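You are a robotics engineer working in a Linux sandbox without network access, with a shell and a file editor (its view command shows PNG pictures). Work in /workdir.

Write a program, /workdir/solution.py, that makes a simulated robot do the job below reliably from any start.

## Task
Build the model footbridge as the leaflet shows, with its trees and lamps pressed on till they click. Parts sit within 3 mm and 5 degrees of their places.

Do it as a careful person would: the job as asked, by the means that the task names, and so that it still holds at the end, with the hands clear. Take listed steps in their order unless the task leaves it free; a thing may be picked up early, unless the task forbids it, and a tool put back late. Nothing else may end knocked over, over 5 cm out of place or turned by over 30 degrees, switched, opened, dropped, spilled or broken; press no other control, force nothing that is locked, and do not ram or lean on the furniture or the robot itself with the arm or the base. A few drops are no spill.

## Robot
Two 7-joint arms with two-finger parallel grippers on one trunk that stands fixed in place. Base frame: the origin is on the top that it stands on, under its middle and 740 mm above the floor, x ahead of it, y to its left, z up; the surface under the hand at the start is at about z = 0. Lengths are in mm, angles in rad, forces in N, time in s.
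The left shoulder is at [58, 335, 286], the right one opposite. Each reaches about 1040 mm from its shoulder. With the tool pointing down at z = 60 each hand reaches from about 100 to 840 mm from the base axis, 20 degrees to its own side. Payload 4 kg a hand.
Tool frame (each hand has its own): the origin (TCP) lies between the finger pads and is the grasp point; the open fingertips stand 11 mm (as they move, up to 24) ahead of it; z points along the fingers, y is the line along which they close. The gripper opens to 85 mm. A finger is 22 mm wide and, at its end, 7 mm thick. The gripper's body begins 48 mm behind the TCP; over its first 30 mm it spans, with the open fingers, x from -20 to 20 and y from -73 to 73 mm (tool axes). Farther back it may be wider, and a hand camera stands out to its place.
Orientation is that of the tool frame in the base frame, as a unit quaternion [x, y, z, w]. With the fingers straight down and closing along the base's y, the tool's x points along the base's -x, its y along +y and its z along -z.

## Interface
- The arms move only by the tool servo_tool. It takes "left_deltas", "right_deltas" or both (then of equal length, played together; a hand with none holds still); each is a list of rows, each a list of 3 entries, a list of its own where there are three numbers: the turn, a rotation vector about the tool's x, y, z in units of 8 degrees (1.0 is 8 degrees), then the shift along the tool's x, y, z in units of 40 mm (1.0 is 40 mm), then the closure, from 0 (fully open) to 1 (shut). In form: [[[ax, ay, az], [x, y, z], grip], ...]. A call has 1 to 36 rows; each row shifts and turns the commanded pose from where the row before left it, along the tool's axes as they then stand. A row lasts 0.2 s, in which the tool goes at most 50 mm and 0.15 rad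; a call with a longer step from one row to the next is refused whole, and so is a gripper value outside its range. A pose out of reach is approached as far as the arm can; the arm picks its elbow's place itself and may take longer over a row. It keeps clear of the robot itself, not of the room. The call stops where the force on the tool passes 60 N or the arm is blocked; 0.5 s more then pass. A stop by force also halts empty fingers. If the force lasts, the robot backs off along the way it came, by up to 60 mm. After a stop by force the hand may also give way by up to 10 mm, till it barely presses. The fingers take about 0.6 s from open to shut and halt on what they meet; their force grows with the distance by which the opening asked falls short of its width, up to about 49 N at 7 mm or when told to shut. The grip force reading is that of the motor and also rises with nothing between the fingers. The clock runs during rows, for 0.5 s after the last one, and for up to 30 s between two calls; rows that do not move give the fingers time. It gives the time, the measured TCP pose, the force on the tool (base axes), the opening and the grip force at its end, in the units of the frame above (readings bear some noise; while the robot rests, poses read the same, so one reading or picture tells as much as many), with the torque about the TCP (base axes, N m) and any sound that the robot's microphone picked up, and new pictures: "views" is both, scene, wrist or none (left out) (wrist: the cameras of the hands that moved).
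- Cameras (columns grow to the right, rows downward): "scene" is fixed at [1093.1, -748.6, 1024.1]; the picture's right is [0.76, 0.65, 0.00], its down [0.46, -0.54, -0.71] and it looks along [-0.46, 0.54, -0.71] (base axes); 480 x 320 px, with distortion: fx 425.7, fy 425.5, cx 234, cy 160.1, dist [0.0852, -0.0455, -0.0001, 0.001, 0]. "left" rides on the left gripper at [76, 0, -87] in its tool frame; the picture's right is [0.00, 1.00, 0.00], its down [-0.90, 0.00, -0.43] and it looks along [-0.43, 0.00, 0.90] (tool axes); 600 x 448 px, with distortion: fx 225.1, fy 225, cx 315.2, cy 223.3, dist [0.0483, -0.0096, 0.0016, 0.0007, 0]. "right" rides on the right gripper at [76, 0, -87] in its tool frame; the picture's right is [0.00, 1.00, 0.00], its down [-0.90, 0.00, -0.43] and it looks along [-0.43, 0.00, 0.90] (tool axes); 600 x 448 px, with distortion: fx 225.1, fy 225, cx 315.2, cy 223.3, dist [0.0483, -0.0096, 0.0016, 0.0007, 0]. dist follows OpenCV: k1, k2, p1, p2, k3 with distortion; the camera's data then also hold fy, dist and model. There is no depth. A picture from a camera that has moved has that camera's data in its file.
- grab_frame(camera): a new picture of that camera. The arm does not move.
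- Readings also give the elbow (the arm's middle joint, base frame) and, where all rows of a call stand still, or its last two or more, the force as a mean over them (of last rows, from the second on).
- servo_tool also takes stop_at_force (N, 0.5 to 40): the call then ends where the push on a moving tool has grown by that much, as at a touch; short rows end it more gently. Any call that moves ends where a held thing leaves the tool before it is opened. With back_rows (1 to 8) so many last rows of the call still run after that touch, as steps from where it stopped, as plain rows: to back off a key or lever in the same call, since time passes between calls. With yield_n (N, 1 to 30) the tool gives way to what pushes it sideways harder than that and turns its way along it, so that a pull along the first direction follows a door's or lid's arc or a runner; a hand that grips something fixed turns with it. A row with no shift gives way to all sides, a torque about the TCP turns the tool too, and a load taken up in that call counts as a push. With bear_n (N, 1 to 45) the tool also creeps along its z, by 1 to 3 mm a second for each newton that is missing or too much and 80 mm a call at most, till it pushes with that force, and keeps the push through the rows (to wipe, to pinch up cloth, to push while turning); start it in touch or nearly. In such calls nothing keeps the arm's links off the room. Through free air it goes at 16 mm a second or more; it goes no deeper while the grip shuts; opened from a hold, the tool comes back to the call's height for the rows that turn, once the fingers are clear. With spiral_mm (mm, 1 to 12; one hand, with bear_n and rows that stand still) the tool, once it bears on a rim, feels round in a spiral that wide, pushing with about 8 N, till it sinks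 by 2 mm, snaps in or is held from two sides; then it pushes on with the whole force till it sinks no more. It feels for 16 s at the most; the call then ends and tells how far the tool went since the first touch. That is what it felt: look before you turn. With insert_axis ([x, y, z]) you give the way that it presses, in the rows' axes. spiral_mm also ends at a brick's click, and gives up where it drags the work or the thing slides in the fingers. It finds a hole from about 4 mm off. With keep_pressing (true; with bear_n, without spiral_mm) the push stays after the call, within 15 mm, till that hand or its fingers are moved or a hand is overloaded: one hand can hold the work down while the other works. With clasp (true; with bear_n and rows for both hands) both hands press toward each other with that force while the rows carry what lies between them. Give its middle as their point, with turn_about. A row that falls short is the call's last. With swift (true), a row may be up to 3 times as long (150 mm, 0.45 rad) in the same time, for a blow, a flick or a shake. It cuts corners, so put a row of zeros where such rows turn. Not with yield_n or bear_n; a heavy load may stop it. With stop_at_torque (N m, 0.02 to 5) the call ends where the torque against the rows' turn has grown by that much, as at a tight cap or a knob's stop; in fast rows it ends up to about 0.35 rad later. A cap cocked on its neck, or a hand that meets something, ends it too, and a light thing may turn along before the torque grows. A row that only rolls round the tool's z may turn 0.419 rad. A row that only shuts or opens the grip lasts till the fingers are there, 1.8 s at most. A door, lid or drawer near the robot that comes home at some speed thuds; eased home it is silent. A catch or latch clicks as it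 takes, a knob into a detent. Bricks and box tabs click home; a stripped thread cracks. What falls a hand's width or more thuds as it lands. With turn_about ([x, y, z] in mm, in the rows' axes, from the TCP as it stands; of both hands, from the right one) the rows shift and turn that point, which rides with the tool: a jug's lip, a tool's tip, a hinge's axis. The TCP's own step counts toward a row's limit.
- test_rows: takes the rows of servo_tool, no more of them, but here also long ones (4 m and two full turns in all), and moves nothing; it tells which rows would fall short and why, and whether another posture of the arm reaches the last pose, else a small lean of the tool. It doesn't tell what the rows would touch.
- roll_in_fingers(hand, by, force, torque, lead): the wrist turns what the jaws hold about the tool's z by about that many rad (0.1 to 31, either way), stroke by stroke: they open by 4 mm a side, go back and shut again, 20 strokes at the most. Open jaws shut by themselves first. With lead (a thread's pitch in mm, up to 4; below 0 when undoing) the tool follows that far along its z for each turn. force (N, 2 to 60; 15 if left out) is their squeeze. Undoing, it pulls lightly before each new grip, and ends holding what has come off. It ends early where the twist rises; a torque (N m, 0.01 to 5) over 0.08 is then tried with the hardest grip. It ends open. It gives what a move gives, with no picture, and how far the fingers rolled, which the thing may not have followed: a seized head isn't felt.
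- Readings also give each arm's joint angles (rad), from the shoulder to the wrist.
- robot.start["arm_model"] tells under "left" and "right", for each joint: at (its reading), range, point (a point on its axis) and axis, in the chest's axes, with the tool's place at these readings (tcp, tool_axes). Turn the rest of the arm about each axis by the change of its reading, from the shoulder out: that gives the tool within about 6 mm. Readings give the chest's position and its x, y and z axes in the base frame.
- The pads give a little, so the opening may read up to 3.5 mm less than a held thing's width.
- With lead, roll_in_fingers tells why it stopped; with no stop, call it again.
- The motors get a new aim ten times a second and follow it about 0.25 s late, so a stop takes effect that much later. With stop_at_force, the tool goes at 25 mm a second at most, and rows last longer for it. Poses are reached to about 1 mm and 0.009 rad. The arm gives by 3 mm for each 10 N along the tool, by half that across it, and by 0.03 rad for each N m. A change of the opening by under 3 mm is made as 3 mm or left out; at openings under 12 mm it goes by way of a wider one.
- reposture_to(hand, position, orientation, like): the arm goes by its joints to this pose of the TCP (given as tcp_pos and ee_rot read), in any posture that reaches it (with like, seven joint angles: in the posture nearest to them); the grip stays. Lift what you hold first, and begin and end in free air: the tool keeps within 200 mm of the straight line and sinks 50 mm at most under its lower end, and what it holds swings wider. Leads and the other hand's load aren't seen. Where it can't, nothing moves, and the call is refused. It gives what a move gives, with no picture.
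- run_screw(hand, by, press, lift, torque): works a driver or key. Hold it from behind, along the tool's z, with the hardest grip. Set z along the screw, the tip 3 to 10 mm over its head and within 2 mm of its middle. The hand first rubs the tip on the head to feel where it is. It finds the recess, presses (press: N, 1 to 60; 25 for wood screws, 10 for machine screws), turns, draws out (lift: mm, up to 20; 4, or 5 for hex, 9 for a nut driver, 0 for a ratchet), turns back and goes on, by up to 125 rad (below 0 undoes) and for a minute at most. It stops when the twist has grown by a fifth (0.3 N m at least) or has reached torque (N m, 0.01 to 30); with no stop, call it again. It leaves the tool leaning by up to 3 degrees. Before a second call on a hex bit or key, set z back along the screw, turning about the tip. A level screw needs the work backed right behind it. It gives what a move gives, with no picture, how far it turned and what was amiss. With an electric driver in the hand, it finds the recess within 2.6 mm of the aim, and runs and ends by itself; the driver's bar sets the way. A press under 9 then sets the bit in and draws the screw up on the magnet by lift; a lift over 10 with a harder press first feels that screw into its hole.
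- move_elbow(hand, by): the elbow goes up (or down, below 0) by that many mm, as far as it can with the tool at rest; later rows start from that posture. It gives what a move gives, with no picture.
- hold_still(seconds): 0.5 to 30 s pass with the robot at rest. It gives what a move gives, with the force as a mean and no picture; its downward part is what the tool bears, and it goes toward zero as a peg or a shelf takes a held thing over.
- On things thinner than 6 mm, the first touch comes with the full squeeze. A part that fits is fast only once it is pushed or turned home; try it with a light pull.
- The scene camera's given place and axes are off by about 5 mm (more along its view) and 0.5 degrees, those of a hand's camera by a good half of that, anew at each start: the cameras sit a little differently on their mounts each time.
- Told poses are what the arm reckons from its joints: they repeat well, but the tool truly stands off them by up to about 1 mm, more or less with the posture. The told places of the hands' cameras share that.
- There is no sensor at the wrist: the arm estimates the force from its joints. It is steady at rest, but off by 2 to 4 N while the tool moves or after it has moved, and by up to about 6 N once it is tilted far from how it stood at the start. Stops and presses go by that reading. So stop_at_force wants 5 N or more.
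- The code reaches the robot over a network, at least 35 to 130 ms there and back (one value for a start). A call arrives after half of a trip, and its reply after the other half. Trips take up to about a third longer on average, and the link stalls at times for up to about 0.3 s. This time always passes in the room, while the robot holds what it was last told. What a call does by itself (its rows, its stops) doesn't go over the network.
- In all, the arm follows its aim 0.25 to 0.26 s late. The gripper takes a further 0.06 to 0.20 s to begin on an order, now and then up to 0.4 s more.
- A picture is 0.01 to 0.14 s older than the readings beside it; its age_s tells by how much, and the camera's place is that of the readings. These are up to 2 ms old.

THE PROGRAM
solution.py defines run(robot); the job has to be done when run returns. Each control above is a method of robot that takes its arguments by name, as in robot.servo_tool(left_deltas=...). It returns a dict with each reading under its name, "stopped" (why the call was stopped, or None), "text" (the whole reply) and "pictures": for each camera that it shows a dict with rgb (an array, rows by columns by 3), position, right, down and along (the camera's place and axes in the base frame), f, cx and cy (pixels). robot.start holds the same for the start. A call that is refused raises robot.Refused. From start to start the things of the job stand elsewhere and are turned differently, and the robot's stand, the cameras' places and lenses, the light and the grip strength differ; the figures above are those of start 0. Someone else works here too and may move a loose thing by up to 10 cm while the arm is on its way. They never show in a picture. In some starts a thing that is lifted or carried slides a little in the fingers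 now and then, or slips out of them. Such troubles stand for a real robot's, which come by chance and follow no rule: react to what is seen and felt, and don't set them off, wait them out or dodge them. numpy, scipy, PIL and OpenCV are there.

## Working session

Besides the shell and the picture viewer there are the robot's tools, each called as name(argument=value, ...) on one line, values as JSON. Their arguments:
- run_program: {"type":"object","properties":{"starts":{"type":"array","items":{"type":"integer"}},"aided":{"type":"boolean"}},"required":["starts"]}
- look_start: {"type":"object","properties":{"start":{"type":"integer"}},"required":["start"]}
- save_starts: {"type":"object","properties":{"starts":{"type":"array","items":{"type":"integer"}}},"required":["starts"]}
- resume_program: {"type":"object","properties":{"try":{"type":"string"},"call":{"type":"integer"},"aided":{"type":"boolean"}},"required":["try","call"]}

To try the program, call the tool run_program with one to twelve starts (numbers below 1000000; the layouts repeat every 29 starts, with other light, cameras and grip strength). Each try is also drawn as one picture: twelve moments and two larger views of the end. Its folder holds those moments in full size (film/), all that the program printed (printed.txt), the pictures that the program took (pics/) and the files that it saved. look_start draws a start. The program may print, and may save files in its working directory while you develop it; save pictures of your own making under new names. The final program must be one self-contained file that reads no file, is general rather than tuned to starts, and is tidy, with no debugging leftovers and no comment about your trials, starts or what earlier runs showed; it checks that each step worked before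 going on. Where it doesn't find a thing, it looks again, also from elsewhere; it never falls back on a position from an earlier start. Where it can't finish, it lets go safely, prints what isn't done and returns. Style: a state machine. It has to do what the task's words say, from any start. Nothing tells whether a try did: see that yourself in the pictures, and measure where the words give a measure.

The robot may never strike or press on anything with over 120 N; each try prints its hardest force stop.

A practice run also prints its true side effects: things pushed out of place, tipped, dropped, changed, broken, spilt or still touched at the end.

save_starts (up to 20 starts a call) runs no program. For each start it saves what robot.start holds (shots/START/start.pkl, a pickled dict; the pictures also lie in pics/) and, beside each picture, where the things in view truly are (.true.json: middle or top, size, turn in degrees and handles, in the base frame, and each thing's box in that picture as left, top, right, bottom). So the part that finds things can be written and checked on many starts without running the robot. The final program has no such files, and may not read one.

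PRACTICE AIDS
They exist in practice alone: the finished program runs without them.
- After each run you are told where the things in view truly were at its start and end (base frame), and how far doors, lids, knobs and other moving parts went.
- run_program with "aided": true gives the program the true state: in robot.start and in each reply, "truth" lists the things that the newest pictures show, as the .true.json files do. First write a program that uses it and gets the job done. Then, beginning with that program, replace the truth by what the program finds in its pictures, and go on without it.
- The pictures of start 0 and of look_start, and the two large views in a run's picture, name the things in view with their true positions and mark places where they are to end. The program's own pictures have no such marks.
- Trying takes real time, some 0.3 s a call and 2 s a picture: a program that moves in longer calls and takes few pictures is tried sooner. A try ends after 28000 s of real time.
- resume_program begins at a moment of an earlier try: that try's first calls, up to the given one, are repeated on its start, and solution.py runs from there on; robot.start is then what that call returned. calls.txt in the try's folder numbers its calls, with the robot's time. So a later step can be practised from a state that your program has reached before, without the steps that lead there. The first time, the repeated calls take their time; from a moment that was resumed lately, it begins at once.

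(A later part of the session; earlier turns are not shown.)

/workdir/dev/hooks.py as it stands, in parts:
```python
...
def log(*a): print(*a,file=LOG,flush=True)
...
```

run_program(starts=[0,2,3,11,18,25])

```text
start 0: the program ran to its end; ended at 807 s after 400 calls; force stops 0; side effects: none; picture: runs/010_start0/film.png
truly, at the start (base frame, mm): bridge baseboard middle [455.0, -70.0, 25.0], turned 90.0 degrees; bridge deck middle [610.0, -70.0, 20.0], turned 90.0 degrees; bridge pier middle [506.0, 213.0, 36.0], turned -174.0 degrees; bridge stair middle [311.0, 221.0, 17.0], turned 60.0 degrees; bridge truss middle [505.0, -380.0, 55.0], turned -180.0 degrees; bridge pier middle [519.0, 297.0, 36.0], turned 95.0 degrees; bridge stair middle [399.0, 366.0, 31.0], turned 45.0 degrees; bridge truss middle [505.0, -435.0, 55.0], turned -180.0 degrees; cross beam middle [673.0, -346.0, 17.0], turned -24.0 degrees; cross beam middle [405.0, -334.0, 17.0], turned 140.0 degrees; cross beam middle [531.0, -298.0, 17.0], turned 94.0 degrees; model street lamp middle [625.0, 105.0, 54.0], turned 90.0 degrees; model tree middle [459.0, 194.0, 27.0], turned 166.0 degrees; model street lamp middle [625.0, 160.0, 54.0], turned 90.0 degrees; model tree middle [550.0, 354.0, 17.0], turned 95.0 degrees; bridge leaflet middle [242.0, -61.0, 133.0], turned 89.0 degrees
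truly, at the end (base frame, mm): bridge baseboard middle [455.0, -70.0, 25.0], turned 90.0 degrees; bridge deck middle [454.0, -69.0, 72.0], turned 90.0 degrees; bridge pier middle [455.0, -175.0, 52.0], turned 90.0 degrees; bridge stair middle [455.0, -227.0, 54.0], turned 90.0 degrees; bridge truss middle [476.0, -69.0, 111.0], turned -90.0 degrees; bridge pier middle [454.0, 35.0, 52.0], turned 90.0 degrees; bridge stair middle [454.0, 87.0, 54.0], turned -90.0 degrees; bridge truss middle [432.0, -69.0, 111.0], turned -90.0 degrees; cross beam middle [453.0, 1.0, 149.0], turned 89.0 degrees; cross beam middle [454.0, -68.0, 149.0], turned 90.0 degrees; cross beam middle [454.0, -138.0, 149.0], turned 89.0 degrees; model street lamp middle [508.0, -240.0, 70.0], turned 0.0 degrees; model tree middle [401.0, 90.0, 73.0], turned 41.0 degrees; model street lamp middle [507.0, 100.0, 70.0], turned 90.0 degrees; model tree middle [402.0, -230.0, 73.0], turned 82.0 degrees; orange t-shirt middle [180.0, -544.0, 39.0], its own corners (two of the hem, then the upper outer ends) [[185.0, -463.0, 6.0], [203.0, -539.0, 5.0], [82.0, -560.0, 5.0], [253.0, -483.0, 7.0]], the middle of its top edge [127.0, -636.0, 6.0], 17% lying open
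Setback: the stair slid in the fingers
Setback: the stair stood on a rim
Setback: the stair stood on a rim
Setback: the cross beam slid in the fingers
Setback: the cross beam slid in the fingers
Setback: the cross beam slid in the fingers
Setback: the cross beam slid in the fingers
Setback: the cross beam slid in the fingers
Setback: the cross beam slid in the fingers
The footbridge is built.
views 112 calls 287 cpu 83

start 2: the program ran to its end; ended at 951 s after 449 calls; force stops 1, the hardest at 79 N; side effects: none; picture: runs/010_start2/film.png
truly, at the start (base frame, mm): bridge baseboard middle [455.0, -70.0, 25.0], turned 90.0 degrees; bridge deck middle [580.0, -142.0, 20.0], turned 94.0 degrees; bridge pier middle [510.0, 201.0, 36.0], turned -130.0 degrees; bridge stair middle [452.0, 267.0, 38.0], turned -11.0 degrees; bridge truss middle [505.0, -380.0, 55.0], turned -180.0 degrees; bridge pier middle [563.0, 283.0, 36.0], turned 56.0 degrees; bridge stair middle [681.0, 288.0, 38.0], turned -103.0 degrees; bridge truss middle [505.0, -435.0, 55.0], turned -180.0 degrees; cross beam middle [481.0, -317.0, 17.0], turned -75.0 degrees; cross beam middle [669.0, -358.0, 17.0], turned -154.0 degrees; cross beam middle [672.0, -193.0, 17.0], turned -164.0 degrees; model street lamp middle [625.0, 105.0, 54.0], turned 90.0 degrees; model tree middle [377.0, 326.0, 27.0], turned 81.0 degrees; model street lamp middle [625.0, 160.0, 54.0], turned 90.0 degrees; model tree middle [371.0, 182.0, 27.0], turned 104.0 degrees; bridge project board middle [525.0, -70.0, 11.0], turned 90.0 degrees
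truly, at the end (base frame, mm): bridge baseboard middle [455.0, -70.0, 25.0], turned 90.0 degrees; bridge deck middle [454.0, -69.0, 72.0], turned 90.0 degrees; bridge pier middle [454.0, -175.0, 52.0], turned 90.0 degrees; bridge stair middle [455.0, 86.0, 54.0], turned -90.0 degrees; bridge truss middle [476.0, -69.0, 111.0], turned -90.0 degrees; bridge pier middle [455.0, 35.0, 52.0], turned -90.0 degrees; bridge stair middle [455.0, -227.0, 54.0], turned 90.0 degrees; bridge truss middle [432.0, -70.0, 111.0], turned -90.0 degrees; cross beam middle [452.0, -132.0, 149.0], turned -70.0 degrees; cross beam middle [454.0, 0.0, 149.0], turned -89.0 degrees; cross beam middle [454.0, -70.0, 149.0], turned -89.0 degrees; model street lamp middle [492.0, -228.0, 37.0], turned 175.0 degrees; model tree middle [402.0, -230.0, 73.0], turned 69.0 degrees; model street lamp middle [508.0, 100.0, 70.0], turned 90.0 degrees; model tree middle [402.0, 90.0, 73.0], turned -82.0 degrees; orange t-shirt middle [180.0, -544.0, 39.0], its own corners (two of the hem, then the upper outer ends) [[185.0, -463.0, 6.0], [203.0, -539.0, 5.0], [82.0, -560.0, 5.0], [253.0, -483.0, 7.0]], the middle of its top edge [127.0, -636.0, 6.0], 17% lying open
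Setback: the stair slid in the fingers
Setback: the cross beam slid in the fingers
Setback: the cross beam stood on a rim
Setback: the cross beam slid in the fingers
Setback: things have moved
Setback: the lamp didn't click
Setback: the lamp slid in the fingers
Setback: the lamp slid in the fingers
Setback: the lamp didn't click
Setback: the lamp didn't stay
Setback: the lamp slid in the fingers
Setback: things have moved
Setback: the lamp didn't click
Setback: the lamp slid in the fingers
Setback: the lamp slid in the fingers
Setback: the lamp didn't click
Setback: the lamp didn't stay
Setback: no lamp is to be had
Not in place: lamp
views 117 calls 331 cpu 76

start 3: the program ran to its end; ended at 1139 s after 542 calls; force stops 0; side effects: none; picture: runs/010_start3/film.png
truly, at the start (base frame, mm): bridge baseboard middle [455.0, -70.0, 25.0], turned 90.0 degrees; bridge deck middle [610.0, -70.0, 20.0], turned 90.0 degrees; bridge pier middle [493.0, 209.0, 36.0], turned -77.0 degrees; bridge stair middle [399.0, 333.0, 38.0], turned -54.0 degrees; bridge truss middle [505.0, -380.0, 55.0], turned -180.0 degrees; bridge pier middle [482.0, 286.0, 36.0], turned -168.0 degrees; bridge stair middle [465.0, 366.0, 26.0], turned -84.0 degrees; bridge truss middle [505.0, -435.0, 55.0], turned -180.0 degrees; cross beam middle [550.0, -190.0, 17.0], turned 4.0 degrees; cross beam middle [679.0, -314.0, 17.0], turned 60.0 degrees; cross beam middle [599.0, -300.0, 17.0], turned -96.0 degrees; model street lamp middle [625.0, 105.0, 54.0], turned 90.0 degrees; model tree middle [657.0, 314.0, 27.0], turned 147.0 degrees; model street lamp middle [625.0, 160.0, 54.0], turned 90.0 degrees; model tree middle [371.0, 260.0, 27.0], turned 96.0 degrees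; bridge project board middle [525.0, -70.0, 11.0], turned 90.0 degrees
truly, at the end (base frame, mm): bridge baseboard middle [520.0, -234.0, 25.0], turned 72.0 degrees; bridge deck middle [581.0, -379.0, 47.0], turned 70.0 degrees; bridge pier middle [566.0, -213.0, 43.0], turned 144.0 degrees; bridge stair middle [568.0, -85.0, 54.0], turned -107.0 degrees; bridge truss middle [617.0, -393.0, 23.0], turned -110.0 degrees; bridge pier middle [479.0, -356.0, 49.0], turned -108.0 degrees; bridge stair middle [438.0, -470.0, 24.0], turned -115.0 degrees; bridge truss middle [619.0, -392.0, 67.0], turned -110.0 degrees; cross beam middle [678.0, -341.0, 41.0], turned 70.0 degrees; cross beam middle [639.0, -497.0, 17.0], turned -11.0 degrees; cross beam middle [665.0, -412.0, 40.0], turned -111.0 degrees; model street lamp middle [623.0, -89.0, 70.0], turned 91.0 degrees; model tree middle [519.0, -65.0, 73.0], turned 93.0 degrees; model street lamp middle [632.0, 83.0, 54.0], turned 90.0 degrees; model tree middle [420.0, -370.0, 73.0], turned -135.0 degrees; orange t-shirt middle [180.0, -544.0, 39.0], its own corners (two of the hem, then the upper outer ends) [[185.0, -463.0, 6.0], [203.0, -539.0, 5.0], [82.0, -560.0, 5.0], [253.0, -483.0, 7.0]], the middle of its top edge [127.0, -636.0, 6.0], 17% lying open
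Setback: the pier slipped out
Setback: the stair slid in the fingers
Setback: the stair stood on a rim
Setback: the stair stood on a rim
Setback: the truss stood on a rim
Setback: the truss stood on a rim
Setback: the truss slid in the fingers
Setback: the truss stood on a rim
Setback: the truss stood on a rim
Setback: the truss slid in the fingers
Setback: the cross beam slid in the fingers
Setback: the tree isn't where it was
Setback: the tree slipped out
Setback: the baseboard has moved
Setback: the baseboard has moved
Setback: no tree is to be had
Setback: the lamp stood on a rim
Setback: the way was blocked
Setback: the way was blocked
Setback: the way was blocked
Setback: the way was blocked
Setback: the way was blocked
Setback: the way was blocked
Setback: the way was blocked
Setback: the way was blocked
Setback: the way was blocked
Setback: the way was blocked
Setback: the way was blocked
Setback: the way was blocked
Setback: the way was blocked
Setback: the way was blocked
Not in place: lamp
views 164 calls 377 cpu 97

start 11: the program ran to its end; ended at 261 s after 119 calls; force stops 0; side effects: none; picture: runs/010_start11/film.png
truly, at the start (base frame, mm): bridge baseboard middle [371.0, -11.0, 25.0], turned 135.0 degrees; bridge deck middle [481.0, 99.0, 20.0], turned 135.0 degrees; bridge pier middle [233.0, 226.0, 36.0], turned 135.0 degrees; bridge stair middle [115.0, 79.0, 32.0], turned 51.0 degrees; bridge truss middle [626.0, -194.0, 55.0], turned -135.0 degrees; bridge pier middle [157.0, 296.0, 36.0], turned -113.0 degrees; bridge stair middle [1.0, 230.0, 30.0], turned -91.0 degrees; bridge truss middle [665.0, -233.0, 55.0], turned -135.0 degrees; cross beam middle [654.0, 6.0, 17.0], turned 58.0 degrees; cross beam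 middle [704.0, -55.0, 17.0], turned 43.0 degrees; cross beam middle [498.0, -235.0, 17.0], turned -128.0 degrees; model street lamp middle [368.0, 233.0, 54.0], turned 135.0 degrees; model tree middle [314.0, 350.0, 27.0], turned -122.0 degrees; model street lamp middle [329.0, 272.0, 54.0], turned 135.0 degrees; model tree middle [201.0, 348.0, 27.0], turned -85.0 degrees; bridge project board middle [421.0, 39.0, 11.0], turned 135.0 degrees
truly, at the end (base frame, mm): bridge baseboard middle [371.0, -11.0, 25.0], turned 135.0 degrees; bridge deck middle [371.0, -11.0, 72.0], turned 135.0 degrees; bridge pier middle [297.0, 63.0, 52.0], turned 135.0 degrees; bridge stair middle [115.0, 79.0, 32.0], turned 51.0 degrees; bridge truss middle [626.0, -194.0, 55.0], turned -135.0 degrees; bridge pier middle [445.0, -85.0, 52.0], turned 135.0 degrees; bridge stair middle [1.0, 230.0, 30.0], turned -91.0 degrees; bridge truss middle [665.0, -233.0, 55.0], turned -135.0 degrees; cross beam middle [654.0, 6.0, 17.0], turned 58.0 degrees; cross beam middle [704.0, -55.0, 17.0], turned 43.0 degrees; cross beam middle [498.0, -235.0, 17.0], turned -128.0 degrees; model street lamp middle [368.0, 233.0, 54.0], turned 135.0 degrees; model tree middle [314.0, 350.0, 27.0], turned -122.0 degrees; model street lamp middle [329.0, 272.0, 54.0], turned 135.0 degrees; model tree middle [201.0, 348.0, 27.0], turned -85.0 degrees; orange t-shirt middle [512.0, -540.0, 39.0], its own corners (two of the hem, then the upper outer ends) [[458.0, -480.0, 6.0], [525.0, -521.0, 5.0], [454.0, -621.0, 5.0], [521.0, -446.0, 7.0]], the middle of its top edge [540.0, -642.0, 6.0], 17% lying open
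Setback: the stair wasn't reached
Setback: the stair wasn't reached
Setback: the stair wasn't reached
Setback: the stair wasn't reached
Setback: the stair wasn't reached
Setback: the stair wasn't reached
Setback: the stair wasn't reached
Setback: the stair wasn't reached
Setback: the stair wasn't reached
Setback: the stair wasn't reached
Setback: the stair wasn't reached
Setback: the stair wasn't reached
Setback: the stair wasn't reached
Setback: the stair wasn't reached
Not in place: stair, stair, truss, truss, cross beam, cross beam, cross beam, tree, tree, lamp, lamp
views 38 calls 80 cpu 106

start 18: the program ran to its end; ended at 883 s after 457 calls; force stops 0; side effects: none; picture: runs/010_start18/film.png
truly, at the start (base frame, mm): bridge baseboard middle [455.0, -70.0, 25.0], turned 90.0 degrees; bridge deck middle [610.0, -70.0, 20.0], turned 90.0 degrees; bridge pier middle [525.0, 195.0, 36.0], turned 90.0 degrees; bridge stair middle [331.0, 328.0, 31.0], turned 11.0 degrees; bridge truss middle [505.0, -380.0, 55.0], turned -180.0 degrees; bridge pier middle [564.0, 265.0, 36.0], turned -39.0 degrees; bridge stair middle [321.0, 272.0, 27.0], turned 56.0 degrees; bridge truss middle [505.0, -435.0, 55.0], turned -180.0 degrees; cross beam middle [354.0, -159.0, 5.0], turned -177.0 degrees; cross beam middle [662.0, -367.0, 17.0], turned 27.0 degrees; cross beam middle [441.0, -341.0, 17.0], turned 53.0 degrees; model street lamp middle [625.0, 105.0, 54.0], turned 90.0 degrees; model tree middle [448.0, 193.0, 27.0], turned -119.0 degrees; model street lamp middle [625.0, 160.0, 54.0], turned 90.0 degrees; model tree middle [487.0, 316.0, 27.0], turned -176.0 degrees; bridge project board middle [525.0, -70.0, 11.0], turned 90.0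 degrees
truly, at the end (base frame, mm): bridge baseboard middle [455.0, -70.0, 25.0], turned 90.0 degrees; bridge deck middle [455.0, -69.0, 72.0], turned 90.0 degrees; bridge pier middle [455.0, 35.0, 52.0], turned 90.0 degrees; bridge stair middle [454.0, 87.0, 54.0], turned -90.0 degrees; bridge truss middle [477.0, -69.0, 111.0], turned -90.0 degrees; bridge pier middle [455.0, -175.0, 52.0], turned -90.0 degrees; bridge stair middle [455.0, -227.0, 54.0], turned 90.0 degrees; bridge truss middle [433.0, -69.0, 111.0], turned -90.0 degrees; cross beam middle [455.0, -139.0, 149.0], turned 90.0 degrees; cross beam middle [454.0, 1.0, 149.0], turned 90.0 degrees; cross beam middle [455.0, -69.0, 149.0], turned 90.0 degrees; model street lamp middle [508.0, -240.0, 70.0], turned 60.0 degrees; model tree middle [402.0, 90.0, 73.0], turned -69.0 degrees; model street lamp middle [508.0, 100.0, 70.0], turned 90.0 degrees; model tree middle [402.0, -230.0, 73.0], turned 83.0 degrees; orange t-shirt middle [180.0, -544.0, 39.0], its own corners (two of the hem, then the upper outer ends) [[185.0, -463.0, 6.0], [203.0, -539.0, 5.0], [82.0, -560.0, 5.0], [253.0, -483.0, 7.0]], the middle of its top edge [128.0, -636.0, 6.0], 17% lying open
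Setback: the cross beam slid in the fingers
Setback: the stair slid in the fingers
Setback: the stair stood on a rim
Setback: no stair is to be had
Setback: the cross beam slid in the fingers
Setback: the cross beam slid in the fingers
Setback: the tree slid in the fingers
Setback: the tree slid in the fingers
The footbridge is built.
views 136 calls 320 cpu 116

start 25: the program ran to its end; ended at 814 s after 423 calls; force stops 0; side effects: none; picture: runs/010_start25/film.png
truly, at the start (base frame, mm): bridge baseboard middle [447.0, -153.0, 25.0], turned -86.0 degrees; bridge deck middle [610.0, -70.0, 20.0], turned 90.0 degrees; bridge pier middle [525.0, 195.0, 36.0], turned 90.0 degrees; bridge stair middle [629.0, 361.0, 32.0], turned 40.0 degrees; bridge truss middle [505.0, -380.0, 55.0], turned -180.0 degrees; bridge pier middle [525.0, 275.0, 36.0], turned 90.0 degrees; bridge stair middle [383.0, 208.0, 38.0], turned -60.0 degrees; bridge truss middle [505.0, -435.0, 55.0], turned -180.0 degrees; cross beam middle [673.0, -152.0, 17.0], turned -9.0 degrees; cross beam middle [575.0, -279.0, 17.0], turned -79.0 degrees; cross beam middle [638.0, -253.0, 17.0], turned 4.0 degrees; model street lamp middle [625.0, 105.0, 54.0], turned 90.0 degrees; model tree middle [385.0, 374.0, 15.0], turned 160.0 degrees; model street lamp middle [625.0, 160.0, 54.0], turned 90.0 degrees; model tree middle [671.0, 170.0, 27.0], turned 163.0 degrees; bridge leaflet middle [237.0, -65.0, 133.0], turned 90.0 degrees
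truly, at the end (base frame, mm): bridge baseboard middle [446.0, -153.0, 25.0], turned -87.0 degrees; bridge deck middle [447.0, -153.0, 72.0], turned 93.0 degrees; bridge pier middle [441.0, -48.0, 52.0], turned 94.0 degrees; bridge stair middle [455.0, -309.0, 54.0], turned 93.0 degrees; bridge truss middle [425.0, -154.0, 111.0], turned -87.0 degrees; bridge pier middle [452.0, -258.0, 52.0], turned 94.0 degrees; bridge stair middle [437.0, 4.0, 54.0], turned -87.0 degrees; bridge truss middle [469.0, -151.0, 111.0], turned -87.0 degrees; cross beam middle [443.0, -82.0, 149.0], turned 93.0 degrees; cross beam middle [448.0, -153.0, 149.0], turned -87.0 degrees; cross beam middle [451.0, -223.0, 149.0], turned 93.0 degrees; model street lamp middle [403.0, -326.0, 70.0], turned 88.0 degrees; model tree middle [509.0, -309.0, 73.0], turned 139.0 degrees; model street lamp middle [384.0, 14.0, 70.0], turned 90.0 degrees; model tree middle [490.0, 10.0, 73.0], turned 133.0 degrees; orange t-shirt middle [180.0, -544.0, 39.0], its own corners (two of the hem, then the upper outer ends) [[185.0, -463.0, 6.0], [203.0, -539.0, 5.0], [82.0, -560.0, 5.0], [253.0, -483.0, 7.0]], the middle of its top edge [128.0, -636.0, 6.0], 17% lying open
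Setback: the pier slid in the fingers
Setback: the stair slid in the fingers
Setback: the stair slid in the fingers
Setback: the stair slid in the fingers
Setback: the stair isn't where it was
Setback: the cross beam slid in the fingers
solution.py:2040: UserWarning: Gimbal lock detected. Setting third angle to zero since it is not possible to uniquely determine all angles.
  r=old(*a,**k); after(r,*a,**k); return r
The footbridge is built.
views 120 calls 302 cpu 91
```

```bash
cd /workdir; cat > dev/lg.sh <<'E'
#!/bin/bash
# lg.sh run pattern before after [nth]: log lines round the nth match
f=$(ls -d /workdir/runs/$1*/ | head -1)log.txt; [ -d /workdir/runs/$1 ] && f=/workdir/runs/$1/log.txt; n=$(grep -n "$2" $f | sed -n "${5:-1}p" | cut -d: -f1); a=$((n-$3)); [ $a -lt 1 ] && a=1
sed -n "${a},$((n+$4))p" $f | grep -v "^  view\|^  cpu" | sed 's/\[ */[/g; s/ *\]/]/g; s/  */ /g; s/\. / /g; s/\.\]/]/g; s/stopped in row \([0-9]*\) ([a-z]* hand)/row\1/; s/support/s/' | cut -c1-200
E
chmod +x dev/lg.sh; dev/lg.sh 010_start3 "pier slipped out" 14 28; echo ......; dev/lg.sh 010_start3 "tree isn't where" 22 75
```

```text
 settle: change 0.2 0.3 s 0.63 307
GRASP
 t141.5 l tcp[482.4 287.4 101.4] w48.4 g0 F[-1 -0 -1] 
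 t144.9 l tcp[481.8 286.8 48.1] w48.4 g0 F[-1 -1 0] 
 t146.2 l tcp[481.8 286.9 48.3] w33.1 g0 F[-1 -1 0] 
 t147.9 l tcp[481.9 286.9 48.4] w30.0 g49 F[-0 -1 0] 
 grip: change [-0.1 0.17 -0.19] r[0.17 0.13 -0.07] s 0.69
 t149.8 l tcp[482.2 287.1 69.9] w30.0 g49 F[-0 0 -1] 
CARRY
 t151.1 l tcp[479.6 234.6 141.7] w0.0 g36 F[-0 -1 -1] row4: the held thing left the tool 
 t152.7 l tcp[479.6 234.5 141.5] w38.0 g0 F[-0 -2 -1] 
 FORGET pier [480 235 130]
 SETBACK the pier slipped out
SEARCH
 t156.4 l tcp[479.5 234.2 161.8] w85.2 g0 F[-0 0 0] 
 t164.5 l tcp[479.5 234.4 162] w85.2 g0 F[-0 0 -1] 
 t168.1 l tcp[479.3 234.3 162.3] w85.2 g0 F[1 -1 -2] 
 t171.8 l tcp[479.5 234.2 162.3] w85.2 g0 F[-0 -1 -1] 
 part deck [610.7 -69.3 19.5] [0 -0 90] 0.70 c0.92
 part truss [505 -379.8 54.7] [-0 -0 0] 0.58 c0.77
 part truss [505 -434.9 54.7] [0 0 0.1] 0.60 c0.78
 part stair [398.6 333.7 37.5] [0 -0 -53.9] 0.63 c0.94
 part stair [464.7 367.1 25.5] [-0 -0 -83.9] 0.67 c0.90
 part tree [371.1 260.3 27.2] [-180 -90 175.2] 0.65 c0.80
 part tree [657.2 315.5 27.1] [-180 -90 57.4] 0.72 c0.78
 part cross beam [550.8 -189.8 16.1] [0.1 7.4 -175.9] 0.68 c0.87
 part cross beam [599.5 -299.6 16.5] [-0 -0 83.9] 0.67 c0.90
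 part cross beam [679.2 -313.8 16.5] [-0 0 -119.5] 0.71 c0.94
 part lamp [625.5 160.9 54] [0 0 90.2] 0.83 c0.27
 part lamp [625.5 105.9 54] [-0 0 90.2] 0.78 c0.40
 part pier [521.9 292.6 27] [-72.2 -90 -106] 0.72 c0.77
CHOOSE
 plan pier [522 293 27] left place [503.1 192.4 12.1] e[0 0 60.2] cost 119 width 58 open 76/66 lean 30/60 cam 2/-120 tcp in part [11.75 0 30.78]
APPROACH
 t180.6 l tcp[549.9 293.1 76.2] w76.4 g0 F[-0 -0 0] 
 settle: change 0.5 0.4 s 0.86 349
......
ALIGN
 hold: from planned [-0.51 0.1 -0.55] r[-0.01 -0.69 -0.22] change [0.21 0.12 -0.06] r[0.05 -0.3 0.12] s 0.59 
 t674.8 r tcp[405.7 179.8 78.7] w29.6 g50 F[3 0 2] off [0.16 -0.06 2.6] 0.12 
SEAT
 t677.0 r tcp[405.6 179.8 73.9] w29.6 g50 F[3 -0 4] off [0.44 -0.19 -2.11] 0.46 row8: touch 
RELEASE
 t678.4 r tcp[405.6 179.8 73.9] w38.4 g0 F[3 -0 2] 
 t680.3 r tcp[386.5 145.3 96.3] w38.4 g0 F[3 -1 2] 
 t681.9 r tcp[386.4 145.4 96.3] w60.5 g0 F[3 -0 2] 
CHECK
 refit tree [262.7 42.1 -16.1] e[-0.2 0.1 150] s 0.8
CHOOSE
 plan tree [413 193 56] left place 10 cost 9 width 30 open 48/38 lean 0/0 cam -90/-90 tcp in part [0 0 67.74]
APPROACH
 NO ROUTE right [404.9 -515.3 330] e[180 0 0] [0.19 1.29 -1.07 2.29 2.88 1.16 -2.01]
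 t691.6 r tcp[404.6 -514.9 329.8] w60.5 g0 F[1 -0 0] 
 t695.1 l tcp[413.5 191.3 143.7] w60.1 g0 F[1 -1 0] 
 settle: change 0.9 0.2 s 0.05 192
 FORGET tree [413 193 56]
 SETBACK the tree isn't where it was
SEARCH
 t699.3 l tcp[413.4 192.3 162.1] w84.8 g0 F[0 -2 -0] 
 t707.4 l tcp[413.3 192.1 162.5] w84.8 g0 F[0 -1 -1] 
 t711.0 l tcp[413.6 191.9 162.1] w84.8 g0 F[-0 -2 -0] 
 t714.7 l tcp[413.9 192.7 161.7] w84.8 g0 F[0 -1 -0] 
 FORGET lamp [625 161 54]
 FORGET lamp [626 106 54]
 part tree [657.2 315.5 27.1] [-180 -90 57.4] 0.72 c0.78
 part tree [670.4 237 27.2] [90 -61.7 150.2] 0.77 c0.82
 part lamp [633.4 84.4 54] [0 -0 153.2] 0.87 c0.30
CHOOSE
SEARCH
 t720.2 l tcp[625.9 105.6 161.8] w84.8 g0 F[-0 -1 0] 
 t728.2 l tcp[625.7 105.7 161.8] w84.8 g0 F[-1 -2 -1] 
 t731.9 l tcp[625.8 105.4 162.4] w84.8 g0 F[-0 -1 -0] 
 t735.5 l tcp[625.6 105.3 162] w84.8 g0 F[0 -1 -1] 
 t739.1 l tcp[625.9 161.4 162.2] w84.8 g0 F[1 -2 -0] 
 t747.2 l tcp[625.9 161.2 162] w84.8 g0 F[-0 -1 -1] 
 t750.8 l tcp[626.3 161.1 161.9] w84.8 g0 F[0 1 -1] 
 t754.5 l tcp[625.8 161.1 162.2] w84.8 g0 F[-0 -2 -1] 
 FORGET tree [657 315 27]
 part tree [670.4 237 27.2] [90 -61.7 150.2] 0.77 c0.82
 part lamp [633.4 84.4 54] [0 -0 153.2] 0.87 c0.30
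 part lamp [632.9 29.4 54] [-0 0 -129.8] 0.80 c0.43
CHOOSE
SEARCH
 t760.3 l tcp[657.7 315.6 162.1] w84.8 g0 F[0 -3 -2] 
 t768.4 l tcp[657.2 315.9 162] w84.8 g0 F[-1 -2 -0] 
 t772.0 l tcp[657.5 315.2 162.6] w84.8 g0 F[0 -1 -1] 
 t775.7 l tcp[657.5 315.7 162.6] w84.8 g0 F[0 -2 -1] 
 part tree [670.4 237 27.2] [90 -61.7 150.2] 0.77 c0.82
 part lamp [633.4 84.4 54] [0 -0 153.2] 0.87 c0.30
 part lamp [632.9 29.4 54] [-0 0 -129.8] 0.80 c0.43
CHOOSE
 plan tree [670 237 27] left place [458.1 192.4 12.1] e[0 0 120] cost 93 width 30 open 48/38 lean 30/60 cam 60/-60 tcp in part [15.37 0 63.87]
APPROACH
 t783.1 l tcp[691.2 272.7 81.6] w60.1 g0 F[-1 -3 -1] 
 settle: change 0.5 0.1 s 0.85 219
GRASP
 t784.6 l tcp[690.6 273.5 82.1] w48.0 g0 F[-0 -2 -1] 
 t787.6 l tcp[679.5 253.2 42.4] w48.0 g0 F[0 -2 0] 
 t788.7 l tcp[679.5 253 42.3] w34.1 g0 F[1 -2 0] 
 t790.4 l tcp[679.5 253 42.3] w29.6 g50 F[1 -2 1] 
 grip: change [0.37 0.19 -0.05] r[-0.12 -0.16 -0.17] s 0.72
 t792.3 l tcp[679.4 252.9 63.5] w29.6 g50 F[0 -2 0] 
CARRY
 t797.3 l tcp[475.9 210.9 137.8] w0.0 g39 F[2 -3 -1] row22: the held thing left the tool 
 t799.0 l tcp[475.8 210.8 137.9] w38.0 g0 F[2 -3 -1] 
 FORGET tree [480 198 119]
 SETBACK the tree slipped out
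SEARCH
 t805.2 l tcp[479.7 197.7 162.3] w85.2 g0 F[0 -1 -1] 
 t813.3 l tcp[479.9 197.8 162.5] w85.2 g0 F[0 -2 0] 
 t817.0 l tcp[479.8 198.1 162.2] w85.2 g0 F[-1 -1 -0] 
```

View /workdir/runs/010_start3/film.png

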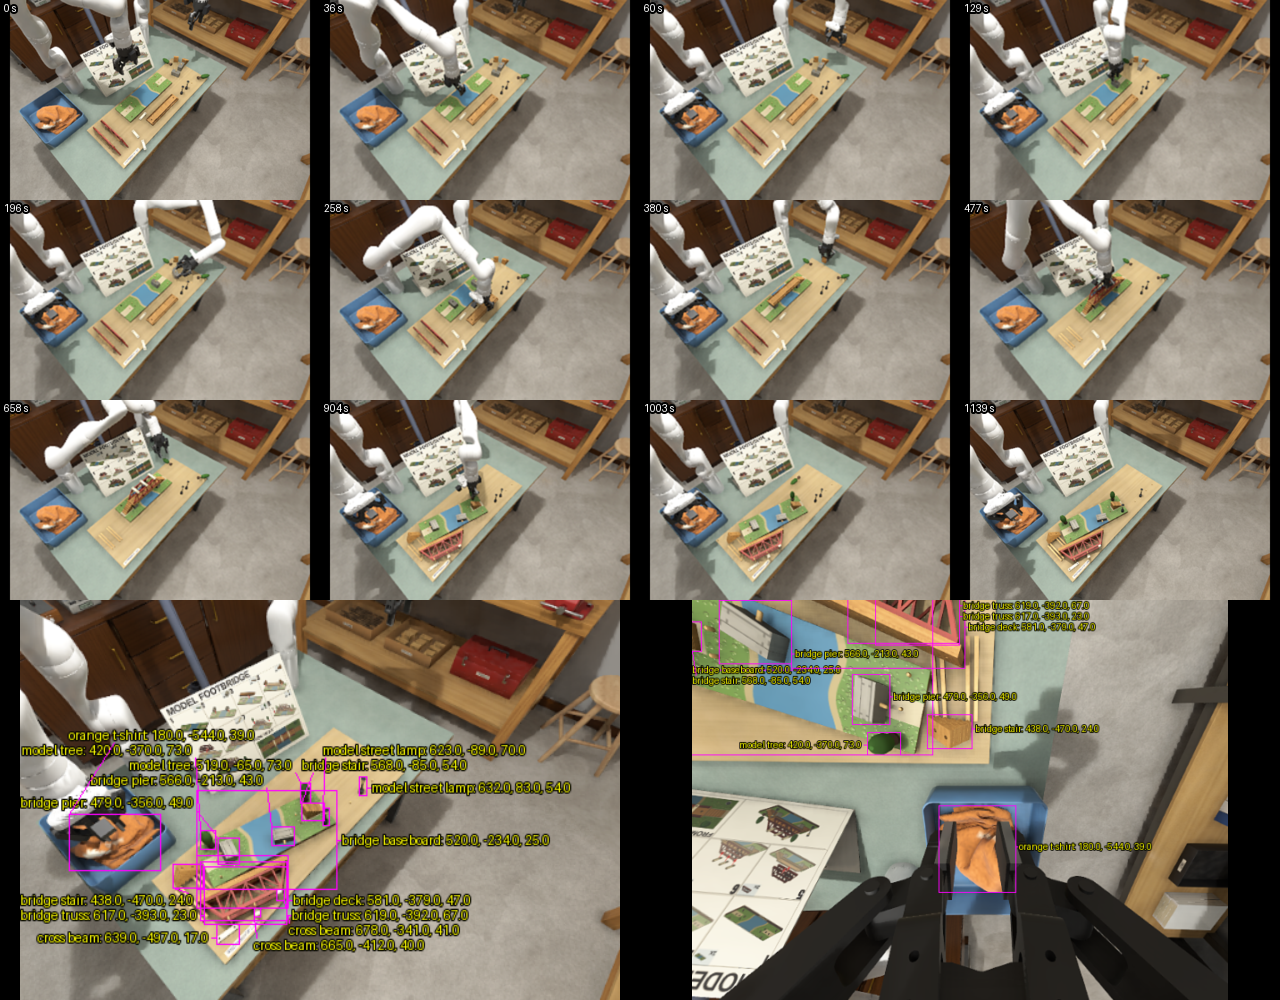

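```bash
cd /workdir && grep -c "NO ROUTE" runs/010_*/log.txt; grep -h "NO ROUTE" runs/010_start{0,2,3,18,25}/log.txt | uniq | head -12; grep -h "leant\|out of reach" runs/010_*/log.txt | cut -c1-220 | head -5; echo; dev/lg.sh 010_start11 "wasn't reached" 7 14; grep "part " runs/010_start11/log.txt | head -14 | cut -c1-100; echo; dev/lg.sh 010_start2 "lamp didn't click" 34 16
```

```text
runs/010_start0/log.txt:3
runs/010_start11/log.txt:28
runs/010_start18/log.txt:1
runs/010_start2/log.txt:0
runs/010_start25/log.txt:1
runs/010_start3/log.txt:16
  NO ROUTE right [ 373.5 -385.4  284. ] e[-177.6   14.8 -179.9] [ 0.06  0.64 -0.71  1.68  0.48  1.    2.21]
  NO ROUTE left [442.  191.6 143.9] e[-179.8    0.2  -89.9] [-0.07  1.24 -0.08  0.9  -0.4   1.94 -0.48]
  NO ROUTE left [402.8 515.  330. ] e[180.   0.   0.] [-0.07  1.24 -0.08  0.9  -0.4   1.94 -0.48]
  NO ROUTE right [ 404.9 -515.3  330. ] e[180.   0.   0.] [ 0.19  1.29 -1.07  2.29  2.88  1.16 -2.01]
  NO ROUTE right [ 518.5 -412.   140.9] e[-179.9    0.3 -108.2] [ 0.74  1.25  0.79  0.36 -0.73  1.63 -2.38]
  NO ROUTE right [638.2  42.2 115.2] e[-179.9    0.3 -108.2] [ 0.74  1.25  0.79  0.36 -0.73  1.63 -2.38]
  NO ROUTE right [ 404.9 -515.3  330. ] e[180.   0.   0.] [ 0.73  1.24  0.77  0.3  -0.72  1.68 -2.4 ]
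  NO ROUTE right [ 377.  -388.4  284. ] e[-177.4   14.8 -179.7] [ 0.05  0.63 -0.7   1.69  0.47  0.99  2.23]
  NO ROUTE right [ 457.6 -482.2  203. ] e[-180.     0.  -176.6] [-0.2   0.22 -0.61  2.14  0.25  0.57  2.62]

CHOOSE
 plan stair [1 230 29] right place 4 cost 32 width 34 open 52/42 lean 21/0 cam 89/-45 tcp in part [6 0 30.38]
APPROACH
 t261.4 l tcp[408 515.1 330.8] w84.9 g0 F[1 -0 1] 
 NO ROUTE right [-23.5 224.3 91.7] e[158.8 0.2 88.7] [-0.58 0.21 -0.12 1.54 0.03 1.39 0.46]
 NO ROUTE right [-23.5 224.3 91.7] e[158.8 0.2 88.7] [-0.58 0.21 -0.12 1.54 0.03 1.39 0.46]
 SETBACK the stair wasn't reached
CHOOSE
 plan stair [1 230 29] right place 3 cost 33 width 34 open 52/42 lean 21/0 cam 89/135 tcp in part [14 0 41.38]
APPROACH
 NO ROUTE right [-23.7 216.3 91.7] e[158.8 0.2 88.7] [-0.58 0.21 -0.12 1.54 0.03 1.39 0.46]
 NO ROUTE right [-23.7 216.3 91.7] e[158.8 0.2 88.7] [-0.58 0.21 -0.12 1.54 0.03 1.39 0.46]
 SETBACK the stair wasn't reached
CHOOSE
 plan stair [1 230 29] right place 4 cost 57 width 34 open 52/42 lean 21/0 cam 89/-45 tcp in part [6 0 30.38]
APPROACH
 NO ROUTE right [-23.5 224.3 91.7] e[158.8 0.2 88.7] [-0.58 0.21 -0.12 1.54 0.03 1.39 0.46]
 NO ROUTE right [-23.5 224.3 91.7] e[158.8 0.2 88.7] [-0.58 0.21 -0.12 1.54 0.03 1.39 0.46]
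 SETBACK the stair wasn't reached
  part deck [481.2  99.5  19.5] [  0.   0. 135.] 0.79 c0.90
  part truss [ 625.9 -194.1   54.7] [-0.   0.  45.1] 0.66 c0.77
  part truss [ 664.9 -232.9   54.7] [ 0.   0.  45.1] 0.66 c0.85
  part pier [233.7 226.1  36.2] [ -0.    0.  -44.8] 0.67 c0.71
  part pier [157.5 295.3  36.1] [  -0.     0.  -113.2] 0.61 c0.72
  part stair [115.4  78.8  32.4] [ -1.4 -12.5  51.1] 0.63 c0.93
  part stair [  0.8 229.5  29.3] [ 21.2  -0.2 -91.3] 0.68 c0.84
  part tree [201.  348.1  27. ] [ 90.  -81.7 -85.4] 0.77 c0.77
  part tree [314.7 349.9  26.8] [  90.   -73.1 -121.9] 0.70 c0.79
  part cross beam [ 498.  -234.6   16.5] [ 0.   0.  52.3] 0.80 c0.45
  part cross beam [653.9   7.   16.5] [-0.  -0.  58.4] 0.79 c0.58
  part cross beam [704.2 -54.5  16.5] [ 0.  -0.  43.4] 0.77 c0.67
  part lamp [368.3 233.4  54. ] [  0.   -0.  -68.9] 0.76 c0.45
  plan pier [234. 226.  36.] right place 0 cost 12 width 30 open 48/38 lean 0/0 cam -135/-135 tcp in

 settle: change 6.3 1.5 s 0.79 272
 SETBACK things have moved
CHOOSE
 plan lamp [629 105 49] right place 13 cost 48 width 16 open 34/24 lean 14/15 cam -180/90 tcp in part [0 3.48 89]
APPROACH
 t616.6 r tcp[618.1 105.6 132.2] w60.0 g0 F[-1 2 2] 
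 settle: change 0.5 0.2 s 0.79 271
GRASP
 t617.8 r tcp[618.2 105.6 132.1] w34.0 g0 F[-1 2 1] 
 t620.4 r tcp[626.7 105.7 95.6] w34.0 g0 F[-1 2 1] 
 t621.7 r tcp[626.7 105.7 95.8] w19.1 g0 F[-1 2 1] 
 t623.3 r tcp[626.7 105.8 95.8] w14.7 g50 F[-1 2 2] 
 grip: change [-0.9 0.82 -0.35] r[0.43 0.34 -0.12] s 0.73
 t624.9 r tcp[626.9 105 117.6] w14.7 g51 F[-2 2 1] 
CARRY
 t629.4 r tcp[507.7 -235.6 140.9] w14.7 g50 F[-0 2 2] 
ALIGN
 hold: from planned [-0.64 0.64 -0.11] r[0.69 0.4 -0.04] change [-0.11 0.15 -0.12] r[0.15 0.15 -0.04] s 0.76 
 baseboard [454.3 -69.6 27.8] e[-0 -0 89.9] s 0.64 486
 t631.1 r tcp[506 -235.6 129.2] w14.7 g50 F[-2 2 1] off [-0.15 0.04 12.78] 0.40 
SEAT
 t633.6 r tcp[506.3 -235.5 121.9] w14.7 g51 F[-0 2 1] off [-0.06 -0.26 5.48] 0.40 row10: touch 
PRESS
 t636.7 r tcp[508.9 -233.1 121.2] w14.7 g51 F[-1 2 1] off [2.47 -3.5 4.78] 0.61 row13: touch 
 t640.8 r tcp[511.6 -227.8 119.7] w14.7 g50 F[-1 2 2] off [8.03 -6.67 3.27] 0.96 row18: touch 
 t645.7 r tcp[515.5 -217 114.7] w15.6 g51 F[-2 14 34] off [20 -11.14 -1.76] 1.62 
 t648.4 r tcp[509.2 -217.3 78.2] w10.3 g49 F[-4 3 5] off [18.49 -2.72 -38.25] 0.33 row10: the force on the tool passed its limit at 79 N (the readings are from after the stop) 
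 t653.3 r tcp[509.9 -218.1 114.9] w10.3 g49 F[-0 2 1] off [17.73 -3.46 -1.55] 0.25 
 t655.9 r tcp[510.3 -213.5 75.5] w10.8 g49 F[-9 4 37] off [20.16 -3.73 -40.83] 1.31 
 t661.0 r tcp[509.1 -218.8 98.3] w10.3 g49 F[-0 3 1] off [17.14 -2.77 -18.16] 0.28 
 t663.3 r tcp[509.6 -218.8 118.7] w10.3 g49 F[-1 2 1] off [17.16 -3.28 2.24] 0.28 
 SETBACK the lamp didn't click
ALIGN
 hold: from planned [1.51 -0.11 -6.81] r[1.3 -35.58 0.31] change [1.97 -0.76 -6.35] r[0.62 -35.98 0.13] s 0.43 SLID
 baseboard [454.6 -69.7 28] e[-0 -0.1 89.7] s 0.67 513
 SETBACK the lamp slid in the fingers
CARRY
 t666.4 r tcp[506.5 -235.7 134.2] w10.3 g49 F[-0 2 2] 
ALIGN
 hold: from planned [5.79 -0.03 9.95] r[1.35 -43.25 0.41] change [3.38 0.07 16.5] r[0.06 -7.67 0.03] s 0.65 SLID
 baseboard [453.7 -70 28] e[-0.1 0 89.9] s 0.70 573
 SETBACK the lamp slid in the fingers
CARRY
 t668.9 r tcp[505.7 -246.6 147.2] w10.3 g49 F[-1 4 3] 
ALIGN
```

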